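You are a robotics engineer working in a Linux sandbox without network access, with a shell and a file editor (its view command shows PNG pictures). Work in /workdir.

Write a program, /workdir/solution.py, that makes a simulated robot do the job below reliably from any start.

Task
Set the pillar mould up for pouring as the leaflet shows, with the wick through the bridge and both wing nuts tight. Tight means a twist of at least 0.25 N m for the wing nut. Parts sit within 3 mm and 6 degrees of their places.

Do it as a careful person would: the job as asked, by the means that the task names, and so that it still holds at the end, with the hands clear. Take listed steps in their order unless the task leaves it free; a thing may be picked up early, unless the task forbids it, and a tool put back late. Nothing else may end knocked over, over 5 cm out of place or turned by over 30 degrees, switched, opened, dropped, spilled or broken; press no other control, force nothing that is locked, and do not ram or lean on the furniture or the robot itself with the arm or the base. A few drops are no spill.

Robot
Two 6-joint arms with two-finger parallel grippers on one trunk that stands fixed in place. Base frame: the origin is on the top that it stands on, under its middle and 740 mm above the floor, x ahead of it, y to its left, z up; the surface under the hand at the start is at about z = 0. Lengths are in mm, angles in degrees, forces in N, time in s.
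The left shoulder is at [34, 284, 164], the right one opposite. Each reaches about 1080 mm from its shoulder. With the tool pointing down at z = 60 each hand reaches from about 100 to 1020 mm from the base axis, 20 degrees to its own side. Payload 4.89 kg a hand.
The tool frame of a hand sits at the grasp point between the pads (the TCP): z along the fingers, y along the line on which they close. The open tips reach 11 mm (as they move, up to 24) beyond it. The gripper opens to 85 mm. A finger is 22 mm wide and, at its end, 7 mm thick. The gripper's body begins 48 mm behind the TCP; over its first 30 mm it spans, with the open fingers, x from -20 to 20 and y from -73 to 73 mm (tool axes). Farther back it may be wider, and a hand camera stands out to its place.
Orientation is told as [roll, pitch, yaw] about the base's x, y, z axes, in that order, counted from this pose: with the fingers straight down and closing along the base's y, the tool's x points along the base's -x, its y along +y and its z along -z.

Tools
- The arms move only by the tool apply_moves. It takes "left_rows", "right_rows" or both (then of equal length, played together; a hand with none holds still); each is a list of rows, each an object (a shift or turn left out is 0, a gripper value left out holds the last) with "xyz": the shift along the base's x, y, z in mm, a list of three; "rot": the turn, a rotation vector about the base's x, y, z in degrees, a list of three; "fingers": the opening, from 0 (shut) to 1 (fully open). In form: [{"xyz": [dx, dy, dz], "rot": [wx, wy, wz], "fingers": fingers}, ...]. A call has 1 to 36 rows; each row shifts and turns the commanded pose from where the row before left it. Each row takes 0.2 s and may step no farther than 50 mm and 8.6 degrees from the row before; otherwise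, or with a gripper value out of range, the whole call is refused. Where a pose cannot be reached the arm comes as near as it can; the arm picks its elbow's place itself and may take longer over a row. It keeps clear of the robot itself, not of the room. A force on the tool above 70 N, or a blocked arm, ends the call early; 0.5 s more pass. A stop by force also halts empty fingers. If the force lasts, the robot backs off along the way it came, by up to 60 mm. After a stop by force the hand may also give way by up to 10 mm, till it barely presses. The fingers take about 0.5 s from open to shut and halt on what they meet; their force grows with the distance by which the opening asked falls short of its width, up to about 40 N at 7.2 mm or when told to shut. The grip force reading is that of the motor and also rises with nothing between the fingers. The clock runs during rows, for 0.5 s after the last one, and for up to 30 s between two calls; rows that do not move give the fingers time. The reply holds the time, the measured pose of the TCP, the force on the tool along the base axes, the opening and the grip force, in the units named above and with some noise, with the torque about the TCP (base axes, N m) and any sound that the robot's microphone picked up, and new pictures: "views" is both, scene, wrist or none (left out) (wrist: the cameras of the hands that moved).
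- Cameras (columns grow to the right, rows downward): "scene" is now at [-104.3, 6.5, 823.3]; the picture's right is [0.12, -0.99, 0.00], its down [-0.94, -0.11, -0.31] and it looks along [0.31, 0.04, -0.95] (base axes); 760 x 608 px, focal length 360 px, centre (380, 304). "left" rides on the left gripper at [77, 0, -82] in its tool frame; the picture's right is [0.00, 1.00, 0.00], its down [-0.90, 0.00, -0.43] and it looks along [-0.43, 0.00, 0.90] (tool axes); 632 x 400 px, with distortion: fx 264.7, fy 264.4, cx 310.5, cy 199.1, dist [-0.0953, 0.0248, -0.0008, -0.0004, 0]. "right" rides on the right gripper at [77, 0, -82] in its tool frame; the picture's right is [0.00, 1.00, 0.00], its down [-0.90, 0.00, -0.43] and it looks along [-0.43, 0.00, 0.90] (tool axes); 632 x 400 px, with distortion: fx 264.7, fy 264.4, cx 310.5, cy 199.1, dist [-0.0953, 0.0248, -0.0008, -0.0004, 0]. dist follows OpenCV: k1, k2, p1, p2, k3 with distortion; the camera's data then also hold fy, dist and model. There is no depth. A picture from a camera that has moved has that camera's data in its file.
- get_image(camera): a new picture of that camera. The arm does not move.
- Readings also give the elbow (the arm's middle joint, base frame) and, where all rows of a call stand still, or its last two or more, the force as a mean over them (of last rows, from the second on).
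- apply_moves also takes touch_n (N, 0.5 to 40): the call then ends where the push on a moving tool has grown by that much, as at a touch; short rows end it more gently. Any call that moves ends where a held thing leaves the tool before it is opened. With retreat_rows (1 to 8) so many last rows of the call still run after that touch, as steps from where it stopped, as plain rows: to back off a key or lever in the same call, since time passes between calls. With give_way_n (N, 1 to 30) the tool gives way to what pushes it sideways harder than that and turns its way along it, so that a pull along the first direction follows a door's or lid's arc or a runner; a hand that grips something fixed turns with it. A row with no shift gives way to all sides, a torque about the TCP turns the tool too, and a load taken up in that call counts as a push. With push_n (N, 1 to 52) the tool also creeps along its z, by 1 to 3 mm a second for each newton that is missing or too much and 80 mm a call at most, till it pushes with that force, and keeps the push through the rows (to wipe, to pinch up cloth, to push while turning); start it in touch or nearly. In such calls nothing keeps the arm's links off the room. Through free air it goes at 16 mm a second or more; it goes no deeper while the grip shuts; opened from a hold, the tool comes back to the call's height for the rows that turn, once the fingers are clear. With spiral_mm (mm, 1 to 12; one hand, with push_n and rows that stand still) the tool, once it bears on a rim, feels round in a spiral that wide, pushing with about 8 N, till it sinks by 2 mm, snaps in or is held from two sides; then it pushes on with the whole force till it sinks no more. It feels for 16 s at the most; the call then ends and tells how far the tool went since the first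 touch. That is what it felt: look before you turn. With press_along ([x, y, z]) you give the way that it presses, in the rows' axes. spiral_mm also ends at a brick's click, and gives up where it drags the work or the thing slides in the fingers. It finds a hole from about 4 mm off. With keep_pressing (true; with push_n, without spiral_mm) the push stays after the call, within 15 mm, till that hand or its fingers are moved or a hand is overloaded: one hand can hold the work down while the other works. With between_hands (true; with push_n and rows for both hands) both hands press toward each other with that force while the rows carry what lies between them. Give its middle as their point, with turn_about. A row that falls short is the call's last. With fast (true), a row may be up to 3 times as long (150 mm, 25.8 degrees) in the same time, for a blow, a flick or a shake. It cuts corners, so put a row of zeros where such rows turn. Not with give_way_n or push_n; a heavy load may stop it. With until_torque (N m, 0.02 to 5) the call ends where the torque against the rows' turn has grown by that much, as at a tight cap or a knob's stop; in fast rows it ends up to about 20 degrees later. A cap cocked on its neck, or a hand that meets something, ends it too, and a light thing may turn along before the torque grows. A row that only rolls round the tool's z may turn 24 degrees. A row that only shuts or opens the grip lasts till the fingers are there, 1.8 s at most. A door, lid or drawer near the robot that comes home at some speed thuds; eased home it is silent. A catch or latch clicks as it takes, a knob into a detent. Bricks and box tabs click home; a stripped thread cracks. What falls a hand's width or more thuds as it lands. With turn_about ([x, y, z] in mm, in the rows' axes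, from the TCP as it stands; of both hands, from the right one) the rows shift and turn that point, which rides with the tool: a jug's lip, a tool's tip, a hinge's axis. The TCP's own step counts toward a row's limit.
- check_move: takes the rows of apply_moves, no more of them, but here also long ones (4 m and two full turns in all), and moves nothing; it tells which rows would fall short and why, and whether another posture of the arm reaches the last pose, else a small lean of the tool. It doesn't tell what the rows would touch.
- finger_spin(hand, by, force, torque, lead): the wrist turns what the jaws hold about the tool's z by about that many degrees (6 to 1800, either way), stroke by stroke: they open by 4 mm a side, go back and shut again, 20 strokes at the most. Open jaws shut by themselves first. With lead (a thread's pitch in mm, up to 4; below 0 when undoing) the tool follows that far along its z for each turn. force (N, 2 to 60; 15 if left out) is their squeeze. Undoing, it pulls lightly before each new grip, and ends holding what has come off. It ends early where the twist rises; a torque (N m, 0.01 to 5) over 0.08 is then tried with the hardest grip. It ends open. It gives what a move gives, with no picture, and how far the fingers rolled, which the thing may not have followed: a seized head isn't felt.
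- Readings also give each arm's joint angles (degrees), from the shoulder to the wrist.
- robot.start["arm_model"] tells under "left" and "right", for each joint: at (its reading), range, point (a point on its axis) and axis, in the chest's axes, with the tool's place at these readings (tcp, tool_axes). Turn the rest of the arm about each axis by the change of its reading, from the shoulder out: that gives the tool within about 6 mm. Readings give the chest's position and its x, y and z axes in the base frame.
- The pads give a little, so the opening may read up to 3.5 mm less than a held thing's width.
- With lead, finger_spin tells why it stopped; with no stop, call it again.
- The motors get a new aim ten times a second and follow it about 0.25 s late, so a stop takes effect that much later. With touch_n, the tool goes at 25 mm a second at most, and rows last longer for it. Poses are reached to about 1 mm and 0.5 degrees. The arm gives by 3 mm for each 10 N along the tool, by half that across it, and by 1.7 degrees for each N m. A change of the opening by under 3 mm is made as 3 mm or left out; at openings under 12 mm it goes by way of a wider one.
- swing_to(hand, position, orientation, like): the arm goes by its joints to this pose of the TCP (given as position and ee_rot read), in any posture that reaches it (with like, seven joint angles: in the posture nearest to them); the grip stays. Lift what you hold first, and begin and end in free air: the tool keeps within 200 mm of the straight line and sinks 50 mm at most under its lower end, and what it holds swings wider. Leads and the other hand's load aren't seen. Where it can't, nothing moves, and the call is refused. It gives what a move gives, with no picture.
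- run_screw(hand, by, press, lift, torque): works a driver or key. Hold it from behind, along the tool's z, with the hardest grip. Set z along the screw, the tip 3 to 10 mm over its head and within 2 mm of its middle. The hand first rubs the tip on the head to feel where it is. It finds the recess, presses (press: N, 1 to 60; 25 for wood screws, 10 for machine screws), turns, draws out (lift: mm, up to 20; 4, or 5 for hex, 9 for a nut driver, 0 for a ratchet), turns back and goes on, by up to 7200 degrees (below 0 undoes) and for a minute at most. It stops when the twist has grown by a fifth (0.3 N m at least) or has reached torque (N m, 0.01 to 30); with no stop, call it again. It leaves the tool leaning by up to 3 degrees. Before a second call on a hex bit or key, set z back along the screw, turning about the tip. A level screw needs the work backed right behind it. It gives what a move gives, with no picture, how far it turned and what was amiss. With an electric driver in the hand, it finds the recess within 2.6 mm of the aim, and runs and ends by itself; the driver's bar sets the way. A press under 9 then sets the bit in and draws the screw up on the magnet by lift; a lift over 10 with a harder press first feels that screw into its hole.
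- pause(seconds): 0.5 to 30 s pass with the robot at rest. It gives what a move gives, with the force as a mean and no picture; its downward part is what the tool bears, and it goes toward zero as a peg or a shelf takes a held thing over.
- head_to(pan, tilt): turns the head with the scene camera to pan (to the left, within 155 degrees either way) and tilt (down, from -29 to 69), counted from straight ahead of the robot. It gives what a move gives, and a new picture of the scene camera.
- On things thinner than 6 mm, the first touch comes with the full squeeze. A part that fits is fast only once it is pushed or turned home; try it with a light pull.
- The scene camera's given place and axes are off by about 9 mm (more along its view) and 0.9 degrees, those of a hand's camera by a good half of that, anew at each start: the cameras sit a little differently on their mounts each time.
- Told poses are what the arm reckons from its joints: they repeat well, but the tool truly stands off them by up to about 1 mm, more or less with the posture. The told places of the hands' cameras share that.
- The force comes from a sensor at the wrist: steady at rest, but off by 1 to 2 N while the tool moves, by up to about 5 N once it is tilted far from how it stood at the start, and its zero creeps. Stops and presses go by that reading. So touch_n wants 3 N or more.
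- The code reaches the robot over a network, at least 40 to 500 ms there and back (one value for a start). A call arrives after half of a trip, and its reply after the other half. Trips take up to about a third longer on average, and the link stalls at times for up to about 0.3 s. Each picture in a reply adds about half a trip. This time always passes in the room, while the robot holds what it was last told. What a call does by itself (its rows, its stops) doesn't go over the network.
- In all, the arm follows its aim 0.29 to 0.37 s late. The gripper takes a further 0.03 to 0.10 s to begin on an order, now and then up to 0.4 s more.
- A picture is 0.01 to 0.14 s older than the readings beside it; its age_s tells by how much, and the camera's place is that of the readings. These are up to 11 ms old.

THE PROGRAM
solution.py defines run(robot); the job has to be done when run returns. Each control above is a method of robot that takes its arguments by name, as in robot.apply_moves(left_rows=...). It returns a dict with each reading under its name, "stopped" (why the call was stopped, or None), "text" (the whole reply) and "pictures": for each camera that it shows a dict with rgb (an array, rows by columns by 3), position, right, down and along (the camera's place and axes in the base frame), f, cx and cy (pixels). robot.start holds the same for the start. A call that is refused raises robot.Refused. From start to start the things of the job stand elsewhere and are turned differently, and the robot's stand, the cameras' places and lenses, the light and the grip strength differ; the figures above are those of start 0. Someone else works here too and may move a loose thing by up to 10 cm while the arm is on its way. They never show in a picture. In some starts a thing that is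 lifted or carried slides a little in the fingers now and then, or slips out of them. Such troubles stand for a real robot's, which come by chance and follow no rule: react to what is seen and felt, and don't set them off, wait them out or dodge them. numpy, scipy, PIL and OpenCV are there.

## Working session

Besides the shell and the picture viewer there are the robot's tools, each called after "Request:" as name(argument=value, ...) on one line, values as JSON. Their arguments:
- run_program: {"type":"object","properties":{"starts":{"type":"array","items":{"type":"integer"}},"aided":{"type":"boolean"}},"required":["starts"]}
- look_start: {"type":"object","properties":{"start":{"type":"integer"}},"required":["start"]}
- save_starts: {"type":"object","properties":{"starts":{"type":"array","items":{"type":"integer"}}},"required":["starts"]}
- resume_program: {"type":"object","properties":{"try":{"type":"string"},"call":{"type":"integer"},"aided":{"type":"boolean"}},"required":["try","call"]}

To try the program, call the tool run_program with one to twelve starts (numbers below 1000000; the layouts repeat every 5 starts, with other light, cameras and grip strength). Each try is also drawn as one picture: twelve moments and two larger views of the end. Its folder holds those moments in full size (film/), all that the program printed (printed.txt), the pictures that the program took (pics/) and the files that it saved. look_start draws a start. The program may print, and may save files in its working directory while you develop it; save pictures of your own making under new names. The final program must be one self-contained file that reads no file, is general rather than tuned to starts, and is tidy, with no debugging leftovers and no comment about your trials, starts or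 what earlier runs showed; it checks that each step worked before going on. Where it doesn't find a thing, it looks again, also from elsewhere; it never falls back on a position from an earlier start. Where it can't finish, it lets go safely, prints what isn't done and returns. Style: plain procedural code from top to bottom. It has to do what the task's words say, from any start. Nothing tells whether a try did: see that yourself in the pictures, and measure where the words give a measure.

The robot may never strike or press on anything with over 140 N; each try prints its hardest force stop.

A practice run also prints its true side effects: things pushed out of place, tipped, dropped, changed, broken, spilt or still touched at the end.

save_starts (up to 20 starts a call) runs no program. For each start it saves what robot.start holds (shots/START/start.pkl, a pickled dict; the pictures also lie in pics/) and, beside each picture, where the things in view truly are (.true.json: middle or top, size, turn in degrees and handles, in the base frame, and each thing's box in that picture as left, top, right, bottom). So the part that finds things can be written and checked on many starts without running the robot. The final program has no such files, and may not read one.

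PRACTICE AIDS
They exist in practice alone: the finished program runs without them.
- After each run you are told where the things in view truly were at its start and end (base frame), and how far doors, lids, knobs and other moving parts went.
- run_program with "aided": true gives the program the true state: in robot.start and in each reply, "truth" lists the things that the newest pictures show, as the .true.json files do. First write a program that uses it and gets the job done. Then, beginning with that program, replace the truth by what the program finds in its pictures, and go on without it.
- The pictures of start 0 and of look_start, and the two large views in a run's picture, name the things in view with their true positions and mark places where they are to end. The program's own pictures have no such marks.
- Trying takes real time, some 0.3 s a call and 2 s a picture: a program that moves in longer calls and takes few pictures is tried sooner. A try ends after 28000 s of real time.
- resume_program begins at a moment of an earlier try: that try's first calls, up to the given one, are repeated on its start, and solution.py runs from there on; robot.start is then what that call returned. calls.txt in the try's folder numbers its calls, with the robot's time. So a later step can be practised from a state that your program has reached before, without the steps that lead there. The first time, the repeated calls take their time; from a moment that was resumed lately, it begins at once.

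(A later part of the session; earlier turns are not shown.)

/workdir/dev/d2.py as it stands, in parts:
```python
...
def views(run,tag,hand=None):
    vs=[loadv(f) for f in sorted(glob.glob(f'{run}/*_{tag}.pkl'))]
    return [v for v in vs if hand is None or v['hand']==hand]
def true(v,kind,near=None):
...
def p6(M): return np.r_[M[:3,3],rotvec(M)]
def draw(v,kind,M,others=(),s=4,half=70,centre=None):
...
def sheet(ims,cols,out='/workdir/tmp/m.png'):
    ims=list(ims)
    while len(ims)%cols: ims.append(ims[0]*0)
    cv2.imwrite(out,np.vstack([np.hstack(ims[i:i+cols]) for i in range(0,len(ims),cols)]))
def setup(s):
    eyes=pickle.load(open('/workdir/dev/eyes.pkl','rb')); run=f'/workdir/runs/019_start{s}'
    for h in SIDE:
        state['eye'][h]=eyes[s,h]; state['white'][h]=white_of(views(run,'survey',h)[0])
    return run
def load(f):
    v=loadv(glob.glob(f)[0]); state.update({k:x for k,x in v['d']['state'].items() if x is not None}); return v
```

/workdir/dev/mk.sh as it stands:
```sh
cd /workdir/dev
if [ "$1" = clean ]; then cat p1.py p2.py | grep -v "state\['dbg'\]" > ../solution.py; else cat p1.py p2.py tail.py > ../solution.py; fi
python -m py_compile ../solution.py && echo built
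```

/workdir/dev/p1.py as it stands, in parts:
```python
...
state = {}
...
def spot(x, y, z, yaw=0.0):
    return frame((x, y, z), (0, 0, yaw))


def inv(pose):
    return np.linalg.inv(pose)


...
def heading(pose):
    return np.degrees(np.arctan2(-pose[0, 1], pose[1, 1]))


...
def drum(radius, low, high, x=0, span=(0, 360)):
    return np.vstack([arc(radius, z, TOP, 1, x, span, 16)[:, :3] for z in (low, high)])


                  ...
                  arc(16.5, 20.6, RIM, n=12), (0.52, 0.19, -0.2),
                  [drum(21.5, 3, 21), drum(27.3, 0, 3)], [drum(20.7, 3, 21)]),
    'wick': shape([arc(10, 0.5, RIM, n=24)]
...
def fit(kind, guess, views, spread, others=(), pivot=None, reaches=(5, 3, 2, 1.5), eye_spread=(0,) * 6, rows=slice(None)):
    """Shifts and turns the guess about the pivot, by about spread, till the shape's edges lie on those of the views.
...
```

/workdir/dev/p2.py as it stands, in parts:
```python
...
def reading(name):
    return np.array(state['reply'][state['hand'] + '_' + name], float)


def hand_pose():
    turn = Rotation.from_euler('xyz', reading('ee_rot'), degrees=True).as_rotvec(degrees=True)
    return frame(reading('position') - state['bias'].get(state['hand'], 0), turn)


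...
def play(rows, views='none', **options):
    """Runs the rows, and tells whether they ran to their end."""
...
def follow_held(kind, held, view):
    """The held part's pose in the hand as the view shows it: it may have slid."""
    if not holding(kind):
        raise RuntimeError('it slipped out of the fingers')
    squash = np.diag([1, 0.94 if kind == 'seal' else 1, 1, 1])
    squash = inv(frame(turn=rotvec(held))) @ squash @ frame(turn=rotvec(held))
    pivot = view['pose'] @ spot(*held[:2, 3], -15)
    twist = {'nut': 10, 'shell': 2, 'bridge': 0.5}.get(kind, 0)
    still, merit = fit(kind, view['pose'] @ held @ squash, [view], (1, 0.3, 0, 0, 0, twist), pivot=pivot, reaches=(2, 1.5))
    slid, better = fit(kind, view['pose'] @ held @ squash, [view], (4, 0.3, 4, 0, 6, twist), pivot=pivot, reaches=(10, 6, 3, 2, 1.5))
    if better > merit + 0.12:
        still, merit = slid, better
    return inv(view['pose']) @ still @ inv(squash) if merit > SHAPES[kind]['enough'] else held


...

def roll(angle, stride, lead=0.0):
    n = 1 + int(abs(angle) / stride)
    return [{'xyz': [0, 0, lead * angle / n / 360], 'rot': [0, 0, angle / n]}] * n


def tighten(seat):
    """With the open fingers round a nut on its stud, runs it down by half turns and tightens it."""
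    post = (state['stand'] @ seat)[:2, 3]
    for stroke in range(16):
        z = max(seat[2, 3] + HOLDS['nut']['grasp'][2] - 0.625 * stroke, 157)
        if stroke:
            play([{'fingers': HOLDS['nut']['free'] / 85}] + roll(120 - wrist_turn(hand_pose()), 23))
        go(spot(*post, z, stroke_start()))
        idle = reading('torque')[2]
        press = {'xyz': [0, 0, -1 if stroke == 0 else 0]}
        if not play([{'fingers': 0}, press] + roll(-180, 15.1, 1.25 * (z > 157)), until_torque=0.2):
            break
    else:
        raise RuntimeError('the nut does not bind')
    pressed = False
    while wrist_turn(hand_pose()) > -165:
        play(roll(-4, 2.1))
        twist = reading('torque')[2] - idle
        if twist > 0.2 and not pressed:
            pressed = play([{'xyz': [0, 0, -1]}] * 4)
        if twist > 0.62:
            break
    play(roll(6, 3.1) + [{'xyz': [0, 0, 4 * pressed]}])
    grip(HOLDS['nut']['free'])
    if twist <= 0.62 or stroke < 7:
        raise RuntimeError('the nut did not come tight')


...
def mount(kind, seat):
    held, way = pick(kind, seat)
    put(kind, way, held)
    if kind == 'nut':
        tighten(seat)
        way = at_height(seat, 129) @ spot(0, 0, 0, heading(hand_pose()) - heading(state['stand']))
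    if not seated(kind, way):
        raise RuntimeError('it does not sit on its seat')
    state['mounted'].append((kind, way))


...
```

```bash
cd /workdir; ls runs; ls runs/020_start5 | head -100 | tr '\n' ' '; echo; cat dev/d2.py; echo ------; cat dev/t8.py; echo -----; cat dev/t10.py; ls -R start0 | head -30
```

```text
002_start1
003_start0
004_start0
005_start0
006_start0
007_start0
008_start0
009_start0
010_start0
011_start0
012_start0
013_start0
014_start0
015_start0
016_start0
017_start0
018_start0
019_start1
019_start2
019_start3
019_start4
020_start5
000_seal_calibrate.pkl 001_seal_calibrate.pkl 002_seal_calibrate.pkl 003_seal_calibrate.pkl 004_seal_calibrate.pkl 005_seal_calibrate.pkl 006_seal_survey.pkl 007_seal_pick.pkl 008_seal_pick.pkl 009_seal_pick.pkl 010_seal_put.pkl 011_seal_put.pkl 012_seal_put.pkl 013_seal_put.pkl 014_seal_seated.pkl 015_wick_survey.pkl 016_wick_pick.pkl 017_wick_pick.pkl 018_wick_pick.pkl 019_wick_put.pkl 020_wick_put.pkl 021_wick_seated.pkl 022_shell_survey.pkl 023_shell_pick.pkl 024_shell_pick.pkl 025_shell_pick.pkl 026_shell_put.pkl 027_shell_put.pkl 028_shell_seated.pkl 029_shell_survey.pkl 030_shell_pick.pkl 031_shell_pick.pkl 032_shell_pick.pkl 033_shell_put.pkl 034_shell_put.pkl 035_shell_seated.pkl 036_band_survey.pkl 037_band_survey.pkl 038_band_calibrate.pkl 039_band_calibrate.pkl 040_band_calibrate.pkl 041_band_calibrate.pkl 042_band_calibrate.pkl 043_band_calibrate.pkl 044_band_survey.pkl 045_band_pick.pkl 046_band_pick.pkl 047_band_pick.pkl 048_band_put.pkl 049_band_put.pkl 050_band_seated.pkl 051_collar_survey.pkl 052_collar_pick.pkl 053_collar_pick.pkl 054_collar_pick.pkl 055_collar_put.pkl 056_collar_put.pkl 057_collar_seated.pkl 058_bridge_survey.pkl 059_bridge_pick.pkl 060_bridge_pick.pkl 061_bridge_pick.pkl 062_bridge_put.pkl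 063_bridge_put.pkl 064_bridge_seated.pkl 065_nut_survey.pkl 066_nut_pick.pkl 067_nut_pick.pkl 068_nut_pick.pkl 069_nut_put.pkl 070_nut_put.pkl 071_nut_seated.pkl 072_nut_survey.pkl 073_nut_pick.pkl 074_nut_pick.pkl 075_nut_pick.pkl 076_nut_put.pkl 077_nut_put.pkl 078_nut_seated.pkl calls.txt film film.png log.txt pics printed.txt solution.py 
import glob,pickle,numpy as np,cv2,os,sys,time
import importlib
np.set_printoptions(precision=2,suppress=True,linewidth=200)
import p1 as S
from p1 import *
state.update(eye={h:np.eye(4) for h in SIDE},white={})
FULL = {'stand': 'mould stand', 'seal': 'pink mould seal', 'wick': 'long wick', 'shell': 'mould shell', 'band': 'orange clamp', 'collar': 'blue pouring', 'bridge': 'wick bridge', 'nut': 'wing nut'}
def loadv(f):
    d=pickle.load(open(f,'rb'))
    if isinstance(d['pose'],tuple): T=np.eye(4); T[:3,3],T[:3,:3]=d['pose']; T=T@np.diag([-1,1,-1,1.])
    else: T=d['pose']
    v=make_view(d['pic'],d['h'],T,d['w']); v['truth']=d['truth']; v['name']=f; v['d']=d; return v
def views(run,tag,hand=None):
    vs=[loadv(f) for f in sorted(glob.glob(f'{run}/*_{tag}.pkl'))]
    return [v for v in vs if hand is None or v['hand']==hand]
def true(v,kind,near=None):
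    out=[]
    for t in v['truth']:
        if FULL[kind] in t['name']:
            a=t['yaw']; p=np.array(t['centre'][:2]+[t['foot_top_z'][0]])
            if kind=='shell': a+=90; p=p-13.65*np.array([np.cos(np.radians(a)),np.sin(np.radians(a)),0])
            out.append(spot(*p,a))
    near=v['pose'] if near is None else near
    return sorted(out,key=lambda M:apart(M,near))
def p6(M): return np.r_[M[:3,3],rotvec(M)]
def draw(v,kind,M,others=(),s=4,half=70,centre=None):
    E=SHAPES[kind]['edges']; P=carry(M,E[:,:3]); uv=project(v,P); seen=showing(E,(inv(M)@camera(v))[:3,3]-E[:,:3])
    vis=unhidden(v,skyline(v,[carry(M,B) for B in SHAPES[kind]['hides']]+list(others)),P)
    c=(uv.min(0)+uv.max(0))/2 if centre is None else centre
    A=np.array([[-s,0,(c[0]+half)*s],[0,-s,(c[1]+half)*s]])
    im=cv2.warpAffine(v['rgb'][:,:,::-1].clip(0,255).astype(np.uint8),A,(int(round(2*half*s)),int(round(2*half*s))),flags=cv2.INTER_CUBIC)
    for q,a,b in zip(uv,seen,vis):
        if a: cv2.circle(im,tuple(((A[:,:2]@q+A[:,2])*16).astype(int)),16,(0,255,0) if b else (0,0,255),-1,cv2.LINE_AA,4)
    return im
def sheet(ims,cols,out='/workdir/tmp/m.png'):
    ims=list(ims)
    while len(ims)%cols: ims.append(ims[0]*0)
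    cv2.imwrite(out,np.vstack([np.hstack(ims[i:i+cols]) for i in range(0,len(ims),cols)]))
def setup(s):
    eyes=pickle.load(open('/workdir/dev/eyes.pkl','rb')); run=f'/workdir/runs/019_start{s}'
    for h in SIDE:
        state['eye'][h]=eyes[s,h]; state['white'][h]=white_of(views(run,'survey',h)[0])
    return run
def load(f):
    v=loadv(glob.glob(f)[0]); state.update({k:x for k,x in v['d']['state'].items() if x is not None}); return v
------
from d2 import *
ims=[]
SP={'seal':(2,0.5,2,0,3,0),'wick':(2,0.5,2,0.5,2,0),'shell':(1,0.5,2,0,2,3),'band':(2,0.5,2,0,3,0),'collar':(2,0.5,2,0,3,0),'bridge':(2,0.5,2,0,3,1),'nut':(1.5,0.5,1.5,0,3,10)}
ZG={'seal':36,'wick':117,'shell':106,'band':30,'collar':26,'bridge':25.5,'nut':26.5}
for kind in SP:
  for s in (1,2,3,4):
    run=setup(s)
    for at,*vs in zip(*[views(run,kind+'_'+t) for t in ('at','hover','over')]):
        M0=true(at,kind)[0]; yawed=len(SHAPES[kind]['yaws'])>1
        M,q=fit(kind,M0,[at],(3,3,0,0,0,5*yawed)); X=inv(at['pose'])@M
        if not yawed: X[:3,:3]=np.eye(3)
        line='%s %d at %s q%.2f'%(kind,s,X[:3,3],q)
        for v in vs:
            H=v['pose']; piv=H@spot(X[0,3],X[1,3],-15); sp=np.array(SP[kind],float)
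            A,qa=fit(kind,H@X,[v],sp*[1,1,0,0,0,1],pivot=piv); B,qb=fit(kind,H@X,[v],sp,pivot=piv)
            f=lambda M:np.r_[(inv(H)@M)[:3,3]-X[:3,3],rotvec(inv(H)@M@inv(X))]
            line+=' | %s %.2f %s %.2f'%(f(A)[[0,1,5]].round(1),qa,f(B)[[0,2,4]].round(1),qb)
            if s==2 and v is vs[1]: ims.append(draw(v,kind,B,s=3 if kind!='bridge' else 1.5,half=75 if kind!='bridge' else 150))
        print(line)
sheet(ims,5)
-----
from d2 import *
ims=[]
for n in ('009','010'):
    v=load(f'/workdir/runs/020_start5/{n}_*.pkl')
    for sy,sp in ((1,(2,1,0,0,0,0)),(0.94,(2,1,0,0,0,0)),(0.94,(4,1,4,0,6,0))):
        A,q=fit('seal',v['pose']@spot(0,0,-36.5)@np.diag([1,sy,1,1]),[v],sp,pivot=v['pose'],reaches=(10,6,3,2,1.5)); print(n,sy,q,(inv(v['pose'])@A)[:3,3],state['dbg'])
        ims.append(draw(v,'seal',A,s=5,half=60))
sheet(ims,3)
start0:
pics

start0/pics:
000_left.json
000_left.png
000_right.json
000_right.png
000_scene.json
000_scene.png
```

```bash
cd /workdir; cat runs/020_start5/printed.txt | cut -c1-400 | head -60; grep -n "=====\|HELD\|seated" runs/020_start5/log.txt | cut -c1-200
```

```text
The mould is set up and both wing nuts are tight.
1:===== seal
33:   HELD seal [ -0.4   0.2 -38.7] [  -6.9    1.7 -150.3] true [  0.9  -0.1 -36.7] yaw 124 tilt 0
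38:   HELD seal [ -0.3   0.2 -36.1] [  -0.7    0.  -150.4] true [  0.2  -0.2 -40.6] yaw 124 tilt 5
45:   HELD seal [  1.5   0.2 -35.9] [   6.1   -1.7 -150.3] true [  1.9  -0.4 -42.9] yaw 123 tilt 9
50:   HELD seal [  2.2   0.2 -36.2] [   8.    -2.3 -150.2] true [  3.8  -0.6 -39.3] yaw 123 tilt 4
54:LOOK 014_seal_seated t 93.4 [187.6  30.6 200. ] yaw 54 w 58.3
56:   fit seated seal q 0.87 [187.6  30.6  14.2] moved [-0.7  0.   0.2] [ 0.  0. -0.] err [-0.4 -0.4  0.2] yaw 85 tilt 0
57:===== wick
79:   HELD wick [  -0.2    0.3 -117.7] [  0.2  -0.3 -89.8] true [  -0.5   -0.1 -117.5] yaw -175 tilt 0
84:   HELD wick [   0.4    0.  -117.7] [  0.2  -0.3 -89.8] true [   0.7   -0.4 -117.7] yaw -175 tilt 0
88:LOOK 021_wick_seated t 137.4 [187.1  30.1 199.7] yaw 53 w 20.0
90:   fit seated wick q 0.91 [187.   30.3  31. ] moved [-0.4 -0.3  0. ] [0. 0. 0.] err [-1.   0.3  0. ] yaw 85 tilt 0
91:===== shell
112:   HELD shell [   0.4   22.8 -105.6] [  0.2   0.5 -91. ] true [   0.2   21.9 -106.3] yaw -91 tilt 0
117:   HELD shell [  -0.1   22.8 -105.6] [  0.2   0.5 -90.7] true [   0.7   22.3 -106.3] yaw -91 tilt 0
122:LOOK 028_shell_seated t 187.8 [208.9  31.7 200.3] yaw 95 w 9.9
124:   fit seated shell q 0.88 [187.8  30.1  17.1] moved [ 0.3 -0.1  0.1] [ 0.   0.  -0.2] err [-0.6  0.3  0.1] yaw -0 tilt 0
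125:===== shell
144:   HELD shell [  -0.4   22.  -106. ] [ -0.2   0.2 -89.1] true [  -0.7   22.8 -106.4] yaw -89 tilt 1
149:   HELD shell [   0.    22.2 -106. ] [ -0.2   0.2 -89.4] true [  -0.2   23.  -105.8] yaw -89 tilt 1
154:LOOK 035_shell_seated t 241.5 [165.4  28.1 199.5] yaw -85 w 9.9
156:   fit seated shell q 0.70 [187.3  30.9  17.5] moved [-0.7 -1.   0.5] [ 0.  0. -0.] err [-0.3  0.4  0.5] yaw -1 tilt 0
157:===== band
196:   HELD band [  0.2   0.2 -27.6] [  0.   -0.  119.9] true [  0.6  -0.5 -27.7] yaw 37 tilt 0
201:   HELD band [  0.1   0.1 -27.6] [  0.   -0.  119.9] true [  0.9  -1.  -27.6] yaw 36 tilt 0
205:LOOK 050_band_seated t 342.4 [188.2  31.1 199.9] yaw -84 w 74.4
207:   fit seated band q 0.62 [188.8  31.3  61.6] moved [0.5 0.  0.6] [ 0.  0. -0.] err [0.8 1.3 0.6] yaw 83 tilt 0
208:===== collar
237:   HELD collar [ -0.2   0.2 -26.2] [-0.  -0.  90.3] true [  0.9  -0.4 -27. ] yaw 8 tilt 0
242:   HELD collar [  0.3   0.2 -26.2] [-0.  -0.  90.3] true [  0.8  -0.6 -26. ] yaw 8 tilt 0
246:LOOK 057_collar_seated t 383.6 [188.2  30.8 200.5] yaw -85 w 73.9
248:   fit seated collar q 0.75 [188.5  31.   99.1] moved [ 0.2 -0.1  0.1] [0. 0. 0.] err [0.5 1.  0.1] yaw 82 tilt 0
249:===== bridge
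277:   HELD bridge [ -0.3   0.4 -25.8] [0.1 0.3 0.2] true [  0.4  -0.2 -26.5] yaw 0 tilt 0
282:   HELD bridge [ -0.4   0.1 -25.8] [0.1 0.3 0.2] true [  0.4  -0.5 -25.7] yaw -0 tilt 0
286:LOOK 064_bridge_seated t 431.8 [188.2  30.6 200.4] yaw -84 w 40.0
288:   fit seated bridge q 0.82 [188.5  29.8 120.2] moved [ 1.   0.1 -0.8] [0.  0.  0.3] err [ 0.5 -0.2 -0.8] yaw -0 tilt 0
289:===== nut
309:   HELD nut [  1.4   0.2 -26.2] [0.4 0.  0.5] true [  0.7   0.3 -25.9] yaw -1 tilt 0
314:   HELD nut [  1.3   0.2 -26.2] [0.4 0.  0.5] true [  0.8   0.4 -25.6] yaw -1 tilt 0
355:LOOK 071_nut_seated t 596.1 [194.2 -25.5 199.5] yaw -1 w 46.4
357:   fit seated nut q 0.27 [190.7 -26.6 129.1] moved [-0.   0.2  0.1] [ 0.   0.  -1.1] err [-0.3  0.4  0.1] yaw -28 tilt 0
358:===== nut
376:   HELD nut [  0.5  -0.1 -26.2] [-0.3  0.3 -1.2] true [  0.1   0.8 -26.3] yaw -1 tilt 1
381:   HELD nut [  1.    0.1 -26.2] [-0.3  0.3 -0.7] true [  0.3  -0.1 -25.8] yaw -1 tilt 1
420:LOOK 078_nut_seated t 754.5 [182.2  86.7 200. ] yaw 7 w 46.0
422:   fit seated nut q 0.29 [183.3  88.  128.8] moved [ 0.  -0.2 -0.2] [ 0.   0.  -2.8] err [ 0.3  1.  -0.2] yaw -26 tilt 0
```

```bash
cd /workdir; sed -n 305,357p runs/020_start5/log.txt | cut -c1-190; sed -n 382,422p runs/020_start5/log.txt | cut -c1-190
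```

```text
   grip 3 ok [  32.2 -180.4   38.2] yaw -83 F [-0.4  0.   0.9] Tz 0.02 w 16.1 
LOOK 069_nut_put t 461.6 [193.8 -24.7 180.9] yaw 63 w 16.1
   fit follow_held nut q 0.52 [194.4 -23.4 154.7] moved [ 1.2  0.2 -0. ] [0.  0.  0.4] err [ 0.4  0.6 -0.3] yaw 1 tilt 0
   fit follow_held nut q 0.51 [194.8 -22.4 153.6] moved [ 2.3  0.3 -1.1] [-0.  -1.9 -0.4] err [ 0.8  1.6 -1.4] yaw 0 tilt 0
   HELD nut [  1.4   0.2 -26.2] [0.4 0.  0.5] true [  0.7   0.3 -25.9] yaw -1 tilt 0
   fit follow_stand stand q 0.86 [188.3  31.4   0. ] moved [-0.7  0.   0. ] [0. 0. 0.] err [0.3 1.4 0. ] yaw 1 tilt 0
LOOK 070_nut_put t 463.2 [192.9 -25.8 174.6] yaw 63 w 16.1
   fit follow_held nut q 0.55 [193.5 -24.6 148.4] moved [-0.1 -0.1  0. ] [0.  0.  0.1] err [ 0.5  0.4 -0.6] yaw 1 tilt 0
   fit follow_held nut q 0.55 [193.9 -23.5 147.2] moved [ 1.   0.1 -1.2] [-0.  -1.8 -1. ] err [ 0.9  1.5 -1.8] yaw 0 tilt 0
   HELD nut [  1.3   0.2 -26.2] [0.4 0.  0.5] true [  0.8   0.4 -25.6] yaw -1 tilt 0
   fit follow_stand stand q 0.82 [188.2  31.3   0. ] moved [ 0.  -0.1  0. ] [0. 0. 0.] err [0.2 1.3 0. ] yaw 1 tilt 0
   sink 16 stopped in row 13 (left hand): the force on the tool changed by as muc [193.2 -26.2 162.5] yaw 63 F [-0.6 -1.   0.3] Tz 0.03 w 16.1 
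   grip 3 ok [193.2 -26.2 162.4] yaw 63 F [-0.3  0.1  0.8] Tz 0.03 w 46.0 
   tighten 14 ok [193.  -26.2 161.9] yaw -117 F [-0.7 -6.4  1.1] Tz 0.05 w 16.1 
   tighten 9 ok [193.9 -24.  160.6] yaw 63 F [-0.2  0.   0.3] Tz 0.01 w 46.0 
   tighten 14 ok [192.9 -26.1 161.9] yaw -117 F [-2.8 -6.9  1.8] Tz 0.06 w 16.1 
   tighten 9 ok [193.9 -24.9 160.2] yaw 64 F [-0.4  0.4  0.3] Tz 0.02 w 46.0 
   tighten 14 ok [193.5 -24.7 161.5] yaw -118 F [ 1.1 -2.8  2.3] Tz 0.06 w 14.7 
   tighten 9 ok [193.2 -24.4 160.3] yaw 64 F [-0.4 -0.1 -0.1] Tz 0.00 w 46.0 
   tighten 14 ok [193.2 -26.8 160.9] yaw -117 F [ -1.9 -10.2   0.9] Tz 0.03 w 14.7 
   tighten 9 ok [193.7 -24.1 160. ] yaw 64 F [-0.6 -0.3  0.1] Tz 0.01 w 46.0 
   tighten 14 ok [193.2 -26.9 159.9] yaw -117 F [-2.9 -9.9  3.3] Tz 0.04 w 14.7 
   tighten 9 ok [193.7 -24.2 158.4] yaw 63 F [-0.4  0.4  0.3] Tz 0.03 w 46.0 
   tighten 14 ok [193.1 -26.9 159.4] yaw -117 F [-1.6 -9.8  1.3] Tz 0.04 w 14.7 
   tighten 9 ok [193.6 -24.7 157.8] yaw 63 F [0.  0.2 1.1] Tz 0.01 w 46.0 
   tighten 14 ok [192.9 -26.6 158.8] yaw -117 F [ -2.3 -10.4   0.7] Tz 0.06 w 14.7 
   tighten 9 ok [193.7 -24.3 158. ] yaw 63 F [ 0.1 -0.4  0.4] Tz -0.01 w 46.0 
   tighten 14 ok [193.1 -27.6 157.6] yaw -117 F [-1.  -9.7  0.6] Tz 0.06 w 14.7 
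   tighten 9 ok [193.3 -24.6 156.5] yaw 63 F [ 0.  -0.1  0.2] Tz 0.03 w 46.0 
   tighten 14 ok [193.2 -26.9 157.7] yaw -117 F [-1.5 -9.8  1.1] Tz 0.04 w 14.7 
   tighten 9 ok [193.8 -24.2 156.8] yaw 63 F [-0.2 -0.1 -0.2] Tz 0.01 w 46.0 
   tighten 14 ok [192.5 -26.9 157.9] yaw -117 F [ -2.  -10.3   1.3] Tz 0.06 w 14.7 
   tighten 9 ok [193.5 -24.  156.6] yaw 63 F [0.6 0.2 0.3] Tz 0.02 w 46.0 
   tighten 14 ok [192.9 -27.3 157.7] yaw -117 F [-1.9 -9.9  0.7] Tz 0.04 w 14.7 
   tighten 9 ok [194.  -24.7 156.7] yaw 63 F [-0.6  0.1 -0.4] Tz 0.02 w 46.0 
   tighten 14 ok [193.  -27.2 158.6] yaw -117 F [-1.8 -9.6  0.4] Tz 0.06 w 14.7 
   tighten 9 ok [192.9 -24.8 157.1] yaw 63 F [-0.3 -0.1  0.2] Tz 0.01 w 46.0 
   tighten 14 stopped in row 6 (left hand): the torque grew by the amount asked; the [193.8 -25.4 157.2] yaw 29 F [-0.5  0.2  0.4] Tz -0.18 w 15.6 
   tighten 2 ok [193.9 -25.5 157.2] yaw 25 F [0.3 0.2 0.1] Tz 0.00 w 15.2 
   tighten 2 ok [194.  -25.8 157.2] yaw 21 F [ 0.2 -0.6  0.1] Tz 0.07 w 14.7 
   tighten 2 ok [193.9 -25.9 157.2] yaw 17 F [-0.3 -0.5  0.4] Tz 0.33 w 15.2 
   tighten 4 ok [193.8 -25.9 157.2] yaw 17 F [-1.4  2.6 10.6] Tz 0.21 w 15.2 
   tighten 2 ok [193.8 -26.  157.1] yaw 13 F [-1.8 -1.2  9.4] Tz 0.43 w 15.2 
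   tighten 2 ok [193.8 -26.2 157. ] yaw 10 F [-2.5 -1.  10. ] Tz 0.48 w 15.6 
   tighten 2 ok [193.6 -26.2 156.9] yaw 6 F [-2.4 -1.1  9.7] Tz 0.55 w 16.1 
   tighten 2 ok [193.4 -26.3 156.8] yaw 2 F [-5.4 -0.9 10.6] Tz 0.60 w 16.5 
   tighten 2 ok [193.1 -26.3 156.8] yaw -2 F [-5.8 -1.5  6.8] Tz 0.64 w 16.7 
   tighten 2 ok [193.1 -26.3 156.7] yaw -6 F [-5.1 -2.2  7.3] Tz 0.73 w 17.2 
   tighten 3 ok [192.7 -26.8 156.6] yaw -1 F [-3.1 -4.1  0. ] Tz 0.26 w 15.2 
   grip 3 ok [192.8 -26.8 156.5] yaw -1 F [0.  0.5 0. ] Tz 0.03 w 46.4 
LOOK 071_nut_seated t 596.1 [194.2 -25.5 199.5] yaw -1 w 46.4
   fit follow_stand stand q 0.74 [187.   29.1   0. ] moved [ 2.1 -1.4  0. ] [ 0.   0.  -1.7] err [0.  1.1 0. ] yaw -0 tilt 0
   fit seated nut q 0.27 [190.7 -26.6 129.1] moved [-0.   0.2  0.1] [ 0.   0.  -1.1] err [-0.3  0.4  0.1] yaw -28 tilt 0
   fit follow_stand stand q 0.92 [187.2  29.6   0. ] moved [-0.4 -0.2  0. ] [ 0.  0. -0.] err [0.2 1.6 0. ] yaw -0 tilt 0
   sink 15 stopped in row 13 (left hand): the force on the tool changed by as muc [183.2  84.1 162.9] yaw 64 F [-0.7  0.   1.1] Tz 0.02 w 16.1 
   grip 3 ok [183.2  84.1 162.9] yaw 64 F [-0.7  0.1  0.8] Tz 0.03 w 46.0 
   tighten 14 ok [182.6  84.5 162.1] yaw -117 F [-3.9 -2.6  5.7] Tz 0.06 w 16.1 
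   tighten 9 ok [183.1  85.8 160.2] yaw 63 F [-0.3  0.  -0.2] Tz 0.01 w 46.0 
   tighten 14 ok [182.8  84.8 161.6] yaw -117 F [-4.1  1.5  3.2] Tz 0.06 w 16.1 
   tighten 9 ok [183.7  85.2 160.6] yaw 63 F [-0.6  0.2  0.2] Tz 0.01 w 46.0 
   tighten 14 ok [182.8  84.5 160.8] yaw -117 F [-0.5 -2.9  1.4] Tz 0.06 w 16.1 
   tighten 9 ok [183.5  85.8 160.1] yaw 63 F [0.  0.5 0. ] Tz 0.02 w 46.0 
   tighten 14 ok [182.6  84.7 160.7] yaw -117 F [-0.2 -2.7  2.8] Tz 0.02 w 16.1 
   tighten 9 ok [183.5  85.6 159.4] yaw 63 F [ 0.  -0.3  0.3] Tz 0.03 w 46.0 
   tighten 14 ok [182.6  84.6 159.9] yaw -117 F [-1.   0.4  3.8] Tz 0.07 w 16.1 
   tighten 9 ok [182.7  85.  158.9] yaw 63 F [-0.2 -0.1 -0.1] Tz 0.02 w 46.0 
   tighten 14 ok [182.7  84.6 158.5] yaw -117 F [-4.8 -3.7  0.3] Tz 0.07 w 16.1 
   tighten 9 ok [183.6  85.9 158.1] yaw 63 F [0.2 0.4 0.2] Tz 0.02 w 46.0 
   tighten 14 ok [183.3  85.8 158.6] yaw -117 F [-1.3  4.1  3.9] Tz 0.05 w 16.1 
   tighten 9 ok [183.4  85.1 157.5] yaw 63 F [-0.5  0.1  0.2] Tz 0.01 w 46.0 
   tighten 14 ok [182.8  85.6 158.1] yaw -117 F [-4.   0.4  3.5] Tz 0.06 w 16.1 
   tighten 9 ok [183.9  85.5 156.7] yaw 63 F [-0.4  0.2  0.8] Tz 0.02 w 46.0 
   tighten 14 ok [182.6  86.  157.3] yaw -117 F [-1.3  4.6  4. ] Tz 0.03 w 16.1 
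   tighten 9 ok [182.9  85.4 157.1] yaw 63 F [-0.2  0.2  0.3] Tz 0.02 w 46.0 
   tighten 14 ok [182.9  86.  156.1] yaw -117 F [-3.2  3.2  0.5] Tz 0.04 w 16.1 
   tighten 9 ok [183.7  86.2 156.7] yaw 63 F [-0.7  0.   0. ] Tz 0.04 w 46.0 
   tighten 14 ok [183.2  86.4 156.1] yaw -117 F [-0.4  3.6  0.5] Tz 0.05 w 14.7 
   tighten 9 ok [183.5  85.4 157. ] yaw 63 F [-0.2  0.4  0.3] Tz 0.00 w 46.0 
   tighten 14 ok [183.5  87.3 156.3] yaw -117 F [-0.2  9.3  0. ] Tz 0.06 w 14.7 
   tighten 9 ok [183.4  85.4 156.9] yaw 63 F [-0.5  0.4 -0.2] Tz 0.00 w 46.0 
   tighten 14 stopped in row 6 (left hand): the torque grew by the amount asked; the [182.2  86.5 156.7] yaw 29 F [-0.3  0.   0.1] Tz -0.20 w 15.6 
   tighten 2 ok [182.1  86.5 156.6] yaw 26 F [-1.2  0.5  1.4] Tz -0.02 w 15.2 
   tighten 2 ok [182.1  86.6 156.6] yaw 22 F [-0.5  1.   0.3] Tz 0.09 w 14.7 
   tighten 2 ok [182.2  86.8 156.6] yaw 18 F [ 0.6 -0.7  0. ] Tz 0.25 w 14.7 
   tighten 4 ok [182.3  86.8 156.6] yaw 18 F [-1.8  2.7 11.3] Tz 0.22 w 14.7 
   tighten 2 ok [182.4  86.8 156.5] yaw 14 F [-1.5  2.4 11.3] Tz 0.39 w 15.2 
   tighten 2 ok [182.5  86.9 156.5] yaw 11 F [-2.1  3.2 11.2] Tz 0.44 w 15.6 
   tighten 2 ok [182.6  86.9 156.5] yaw 7 F [-2.2  2.3 10.3] Tz 0.52 w 15.6 
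   tighten 2 ok [182.6  87.  156.4] yaw 3 F [-2.4  6.4 12.3] Tz 0.68 w 15.6 
   tighten 3 ok [182.6  87.  156.3] yaw 7 F [-0.3  3.1  0.7] Tz -0.06 w 14.7 
   grip 3 ok [182.6  86.  156.2] yaw 7 F [-0.4  0.1 -0.3] Tz 0.01 w 46.0 
LOOK 078_nut_seated t 754.5 [182.2  86.7 200. ] yaw 7 w 46.0
   fit follow_stand stand q 0.91 [186.9  32.4   0. ] moved [-2.8 -0.1  0. ] [ 0.   0.  -0.1] err [0.9 1.4 0. ] yaw -0 tilt 0
   fit seated nut q 0.29 [183.3  88.  128.8] moved [ 0.  -0.2 -0.2] [ 0.   0.  -2.8] err [ 0.3  1.  -0.2] yaw -26 tilt 0
```

View /workdir/runs/020_start5/film.png

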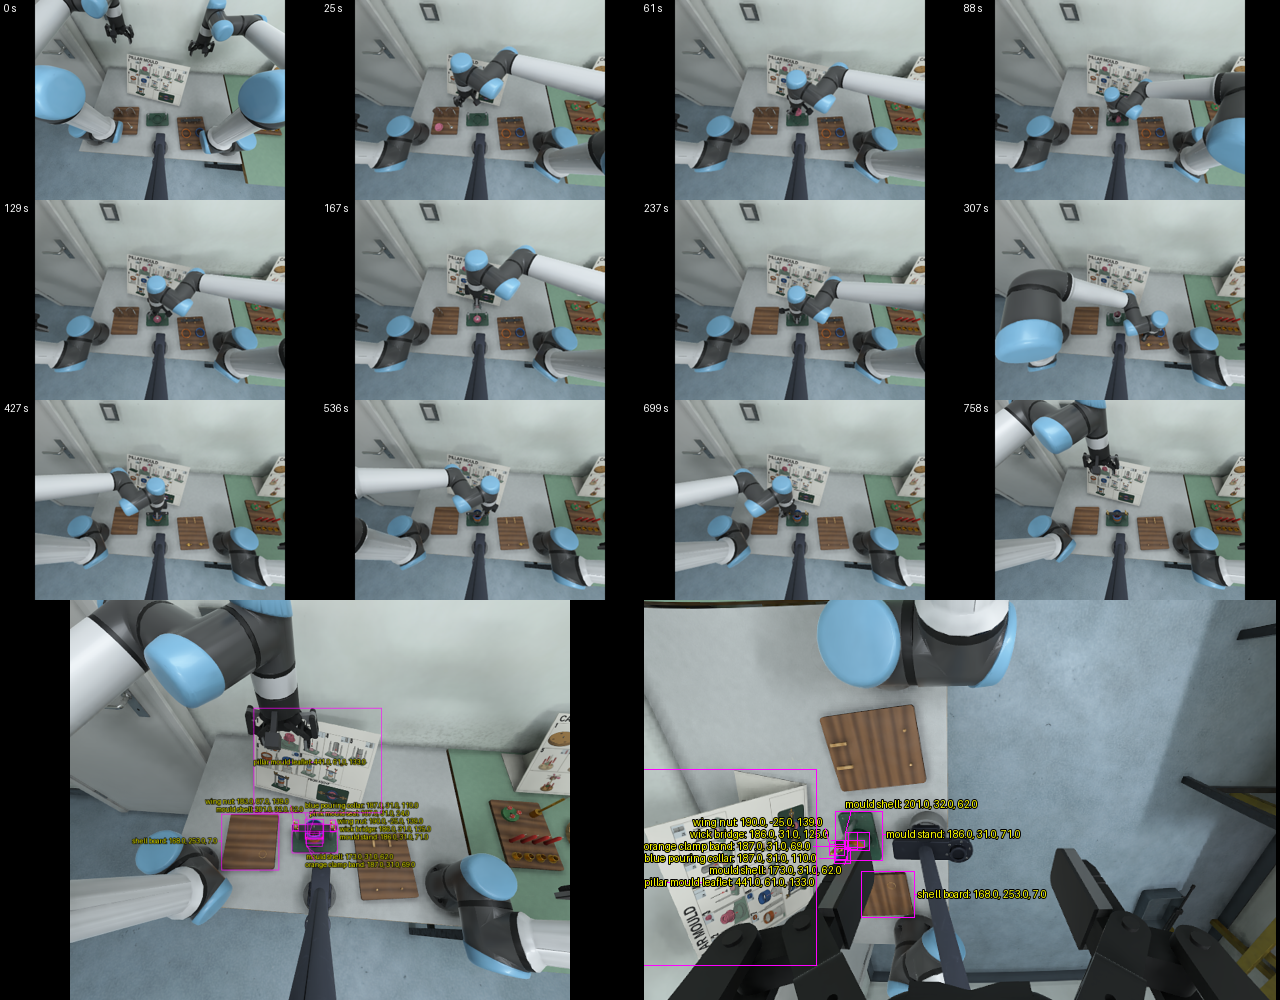

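```bash
cd /workdir/dev; python - <<'E'
import re
s=open('p1.py').read()
s=s.replace("[drum(21.5, 3, 21), drum(27.3, 0, 3)], [drum(20.7, 3, 21)]),","[drum(21.5, 3, 21), drum(27.3, 0, 3)], [drum(20.7, 3, 15)]),")
open('p1.py','w').write(s)
s=open('p2.py').read()
s=s.replace("""    post = (state['stand'] @ seat)[:2, 3]
    for stroke in range(16):""","""    post, drift = (state['stand'] @ seat)[:2, 3], np.zeros(2)
    for stroke in range(16):""")
s=s.replace("""        if not play([{'fingers': 0}, press] + roll(-180, 15.1, 1.25 * (z > 157)), until_torque=0.2):
            break
""","""        if not play([{'fingers': 0}, press] + roll(-180, 15.1, (*drift, -0.625 * (z > 157))), until_torque=0.2):
            break
        drift = np.clip(drift + 0.08 * reading('wrist_force')[:2], -3, 3)
""")
s=s.replace("""def roll(angle, stride, lead=0.0):
    n = 1 + int(abs(angle) / stride)
    return [{'xyz': [0, 0, lead * angle / n / 360], 'rot': [0, 0, angle / n]}] * n""","""def roll(angle, stride, shift=(0, 0, 0)):
    n = 1 + int(abs(angle) / stride)
    return [{'xyz': [float(d) / n for d in shift], 'rot': [0, 0, angle / n]}] * n""")
s=s.replace("heading(hand_pose()) - heading(state['stand']))\n    if not seated","heading(hand_pose()) + 27 - heading(state['stand']))\n    if not seated")
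open('p2.py','w').write(s)
E
cat > t11.py <<'E'
from d2 import *
for n in ('010','011','012','013'):
    v=load(f'/workdir/runs/020_start5/{n}_*.pkl')
    t=true(v,'seal')[0]
    for sy,sp,re in ((0.94,(1,.3,0,0,0,0),(2,1.5)),(0.94,(4,.3,4,0,6,0),(10,6,3,2,1.5))):
        A,q=fit('seal',v['pose']@spot(0,0,-36.2)@np.diag([1,sy,1,1]),[v],sp,pivot=v['pose']@spot(0,0,-15),reaches=re); X=inv(v['pose'])@A@np.diag([1,1/sy,1,1]); print(n,sy,'%.2f'%q,p6(X),np.round(state['dbg'],2), (inv(v['pose'])@t)[:3,3])
E
python t11.py; grep -n "stand q\|nut q" /workdir/runs/020_start5/log.txt | tail -3
```

```text
010 0.94 0.57 [  0.29   0.22 -36.2    0.     0.     0.  ] [ 0.6   0.89 90.  ] [  0.94  -0.15 -36.7 ]
010 0.94 0.72 [ -1.03   0.17 -35.13  -0.     2.44  -0.  ] [ 0.77  0.89 90.  ] [  0.94  -0.15 -36.7 ]
011 0.94 0.62 [ -0.06   0.25 -36.2    0.     0.     0.  ] [ 0.68  0.81 92.  ] [  0.2   -0.19 -40.59]
011 0.94 0.67 [ -0.27   0.25 -36.23   0.     1.36   0.  ] [ 0.75  0.81 92.  ] [  0.2   -0.19 -40.59]
012 0.94 0.36 [  1.01   0.16 -36.2    0.     0.     0.  ] [ 0.38  0.89 89.  ] [  1.92  -0.36 -42.91]
012 0.94 0.58 [  2.24   0.27 -36.31  -0.    -8.16   0.  ] [ 0.61  0.89 90.  ] [  1.92  -0.36 -42.91]
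013 0.94 0.41 [  1.2    0.21 -36.2   -0.    -0.    -0.  ] [ 0.45  0.84 89.  ] [  3.78  -0.56 -39.32]
013 0.94 0.68 [  2.53   0.25 -36.35  -0.    -8.28   0.  ] [ 0.74  0.85 90.  ] [  3.78  -0.56 -39.32]
382:   fit follow_stand stand q 0.92 [187.2  29.6   0. ] moved [-0.4 -0.2  0. ] [ 0.  0. -0.] err [0.2 1.6 0. ] yaw -0 tilt 0
421:   fit follow_stand stand q 0.91 [186.9  32.4   0. ] moved [-2.8 -0.1  0. ] [ 0.   0.  -0.1] err [0.9 1.4 0. ] yaw -0 tilt 0
422:   fit seated nut q 0.29 [183.3  88.  128.8] moved [ 0.  -0.2 -0.2] [ 0.   0.  -2.8] err [ 0.3  1.  -0.2] yaw -26 tilt 0
```

```bash
cd /workdir/dev; cat > t11.py <<'E'
from d2 import *
def go(v,name):
    t=inv(v['pose'])@true(v,'seal')[0]; print(name,'true',t[:3,3],'w',v['opening'])
    for sx,sy in ((1,1),(1,.94),(1.03,.94),(1.06,.94),(1.03,.97)):
      line=''
      for sp,re in (((1,.3,0,0,0,0),(2,1.5)),((4,.3,4,0,6,0),(10,6,3,2,1.5))):
        D=np.diag([sx,sy,1,1])
        A,q=fit('seal',v['pose']@spot(0,0,-36.2)@D,[v],sp,pivot=v['pose']@spot(0,0,-15),reaches=re); X=inv(v['pose'])@A@inv(D); line+=' q%.2f %s'%(q,p6(X)[[0,2,4]])
      print('  ',sx,sy,line)
ims=[]
v=load(f'/workdir/runs/020_start5/010_*.pkl'); go(v,'020'); ims.append(draw(v,'seal',v['pose']@spot(0.3,0,-36.2),s=4,half=60))
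for s in (1,2,3,4):
    run=setup(s); v=views(run,'seal_hover')[0]; go(v,s); ims.append(draw(v,'seal',v['pose']@spot(0,0,-36.2),s=4,half=60))
sheet(ims,3)
E
python t11.py
```

```text
020 true [  0.94  -0.15 -36.7 ] w 40.7
   1 1  q0.38 [  0.28 -36.2    0.  ] q0.60 [  4.44 -40.68  -1.1 ]
   1 0.94  q0.57 [  0.29 -36.2    0.  ] q0.72 [ -1.03 -35.13   2.44]
   1.03 0.94  q0.51 [  0.58 -36.2   -0.  ] q0.73 [ -0.09 -36.51   3.24]
   1.06 0.94  q0.45 [  1.22 -36.2    0.  ] q0.61 [  0.6  -37.65   4.3 ]
   1.03 0.97  q0.38 [  0.87 -36.2   -0.  ] q0.65 [  1.01 -37.82   2.76]
1 true [  0.05   1.36 -37.1 ] w 40.5
   1 1  q0.21 [ -0.91 -36.2   -0.  ] q0.49 [  2.93 -40.78  -1.02]
   1 0.94  q0.56 [ -1.06 -36.2   -0.  ] q0.61 [ -1.61 -36.22   1.73]
   1.03 0.94  q0.41 [ -0.59 -36.2   -0.  ] q0.66 [ -0.64 -37.61   2.74]
   1.06 0.94  q0.36 [  0.  -36.2  -0. ] q0.57 [  0.32 -38.96   3.6 ]
   1.03 0.97  q0.31 [ -0.44 -36.2   -0.  ] q0.58 [  0.4  -38.81   1.87]
2 true [ -2.31   1.75 -37.  ] w 40.9
   1 1  q0.10 [ -0.09 -36.2    0.  ] q0.60 [  4.08 -43.27  -3.32]
   1 0.94  q0.37 [ -1.73 -36.2    0.  ] q0.71 [ -2.63 -36.34   1.54]
   1.03 0.94  q0.48 [ -1.85 -36.2    0.  ] q0.71 [ -1.9  -37.61   2.11]
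   1.06 0.94  q0.48 [ -1.31 -36.2    0.  ] q0.70 [ -1.24 -38.79   3.69]
   1.03 0.97  q0.26 [ -1.  -36.2   0. ] q0.67 [ -0.31 -39.5    1.69]
3 true [ -0.15   0.49 -37.17] w 40.4
   1 1  q0.39 [ -0.99 -36.2    0.  ] q0.61 [  2.09 -39.86  -0.23]
   1 0.94  q0.61 [ -1.02 -36.2    0.  ] q0.71 [ -2.17 -35.26   2.71]
   1.03 0.94  q0.44 [ -0.59 -36.2    0.  ] q0.61 [ -1.25 -36.66   3.54]
   1.06 0.94  q0.38 [ -0.17 -36.2    0.  ] q0.46 [ -0.36 -38.1    4.36]
   1.03 0.97  q0.47 [ -0.31 -36.2    0.  ] q0.71 [ -0.21 -37.98   2.88]
4 true [ -0.34  -0.57 -36.  ] w 40.8
   1 1  q0.34 [  0.5 -36.2  -0. ] q0.40 [  0.74 -36.71   1.51]
   1 0.94  q0.46 [  0.49 -36.2   -0.  ] q0.57 [ -0.84 -35.03   2.04]
   1.03 0.94  q0.52 [  0.56 -36.2   -0.  ] q0.61 [ -0.25 -35.98   2.99]
   1.06 0.94  q0.44 [  1.19 -36.2   -0.  ] q0.60 [  0.72 -37.29   3.82]
   1.03 0.97  q0.36 [  0.79 -36.2   -0.  ] q0.52 [  1.5  -37.85   2.16]
```

View /workdir/tmp/m.png

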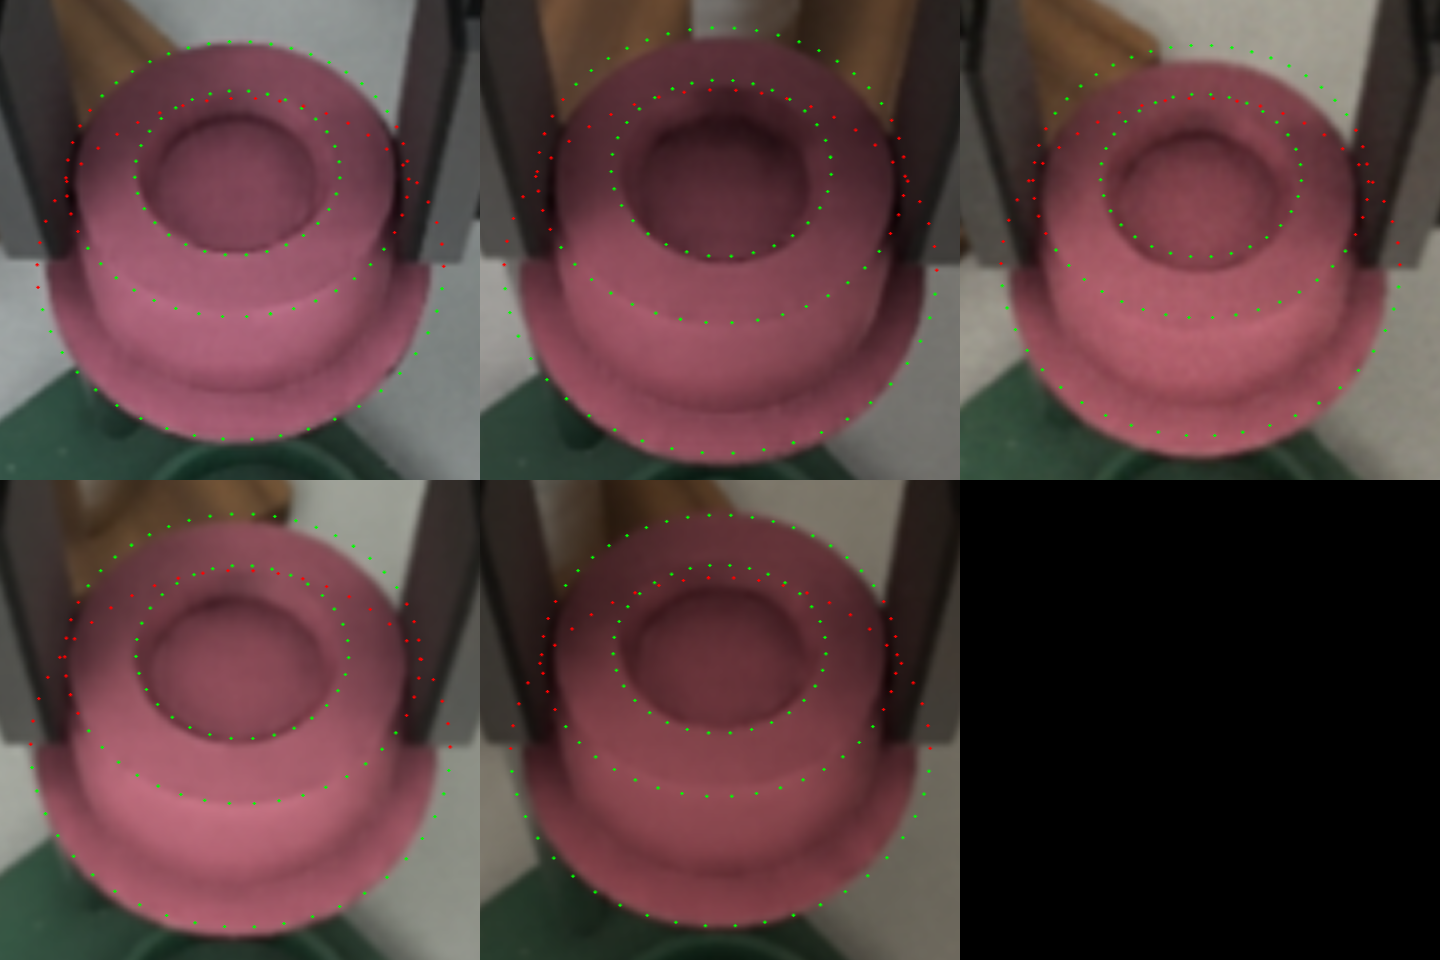

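```bash
cd /workdir/dev; sed -i 's/if better > merit + 0.12:/if better > merit + 0.18:/' p2.py; sh mk.sh
```

```text
built
```

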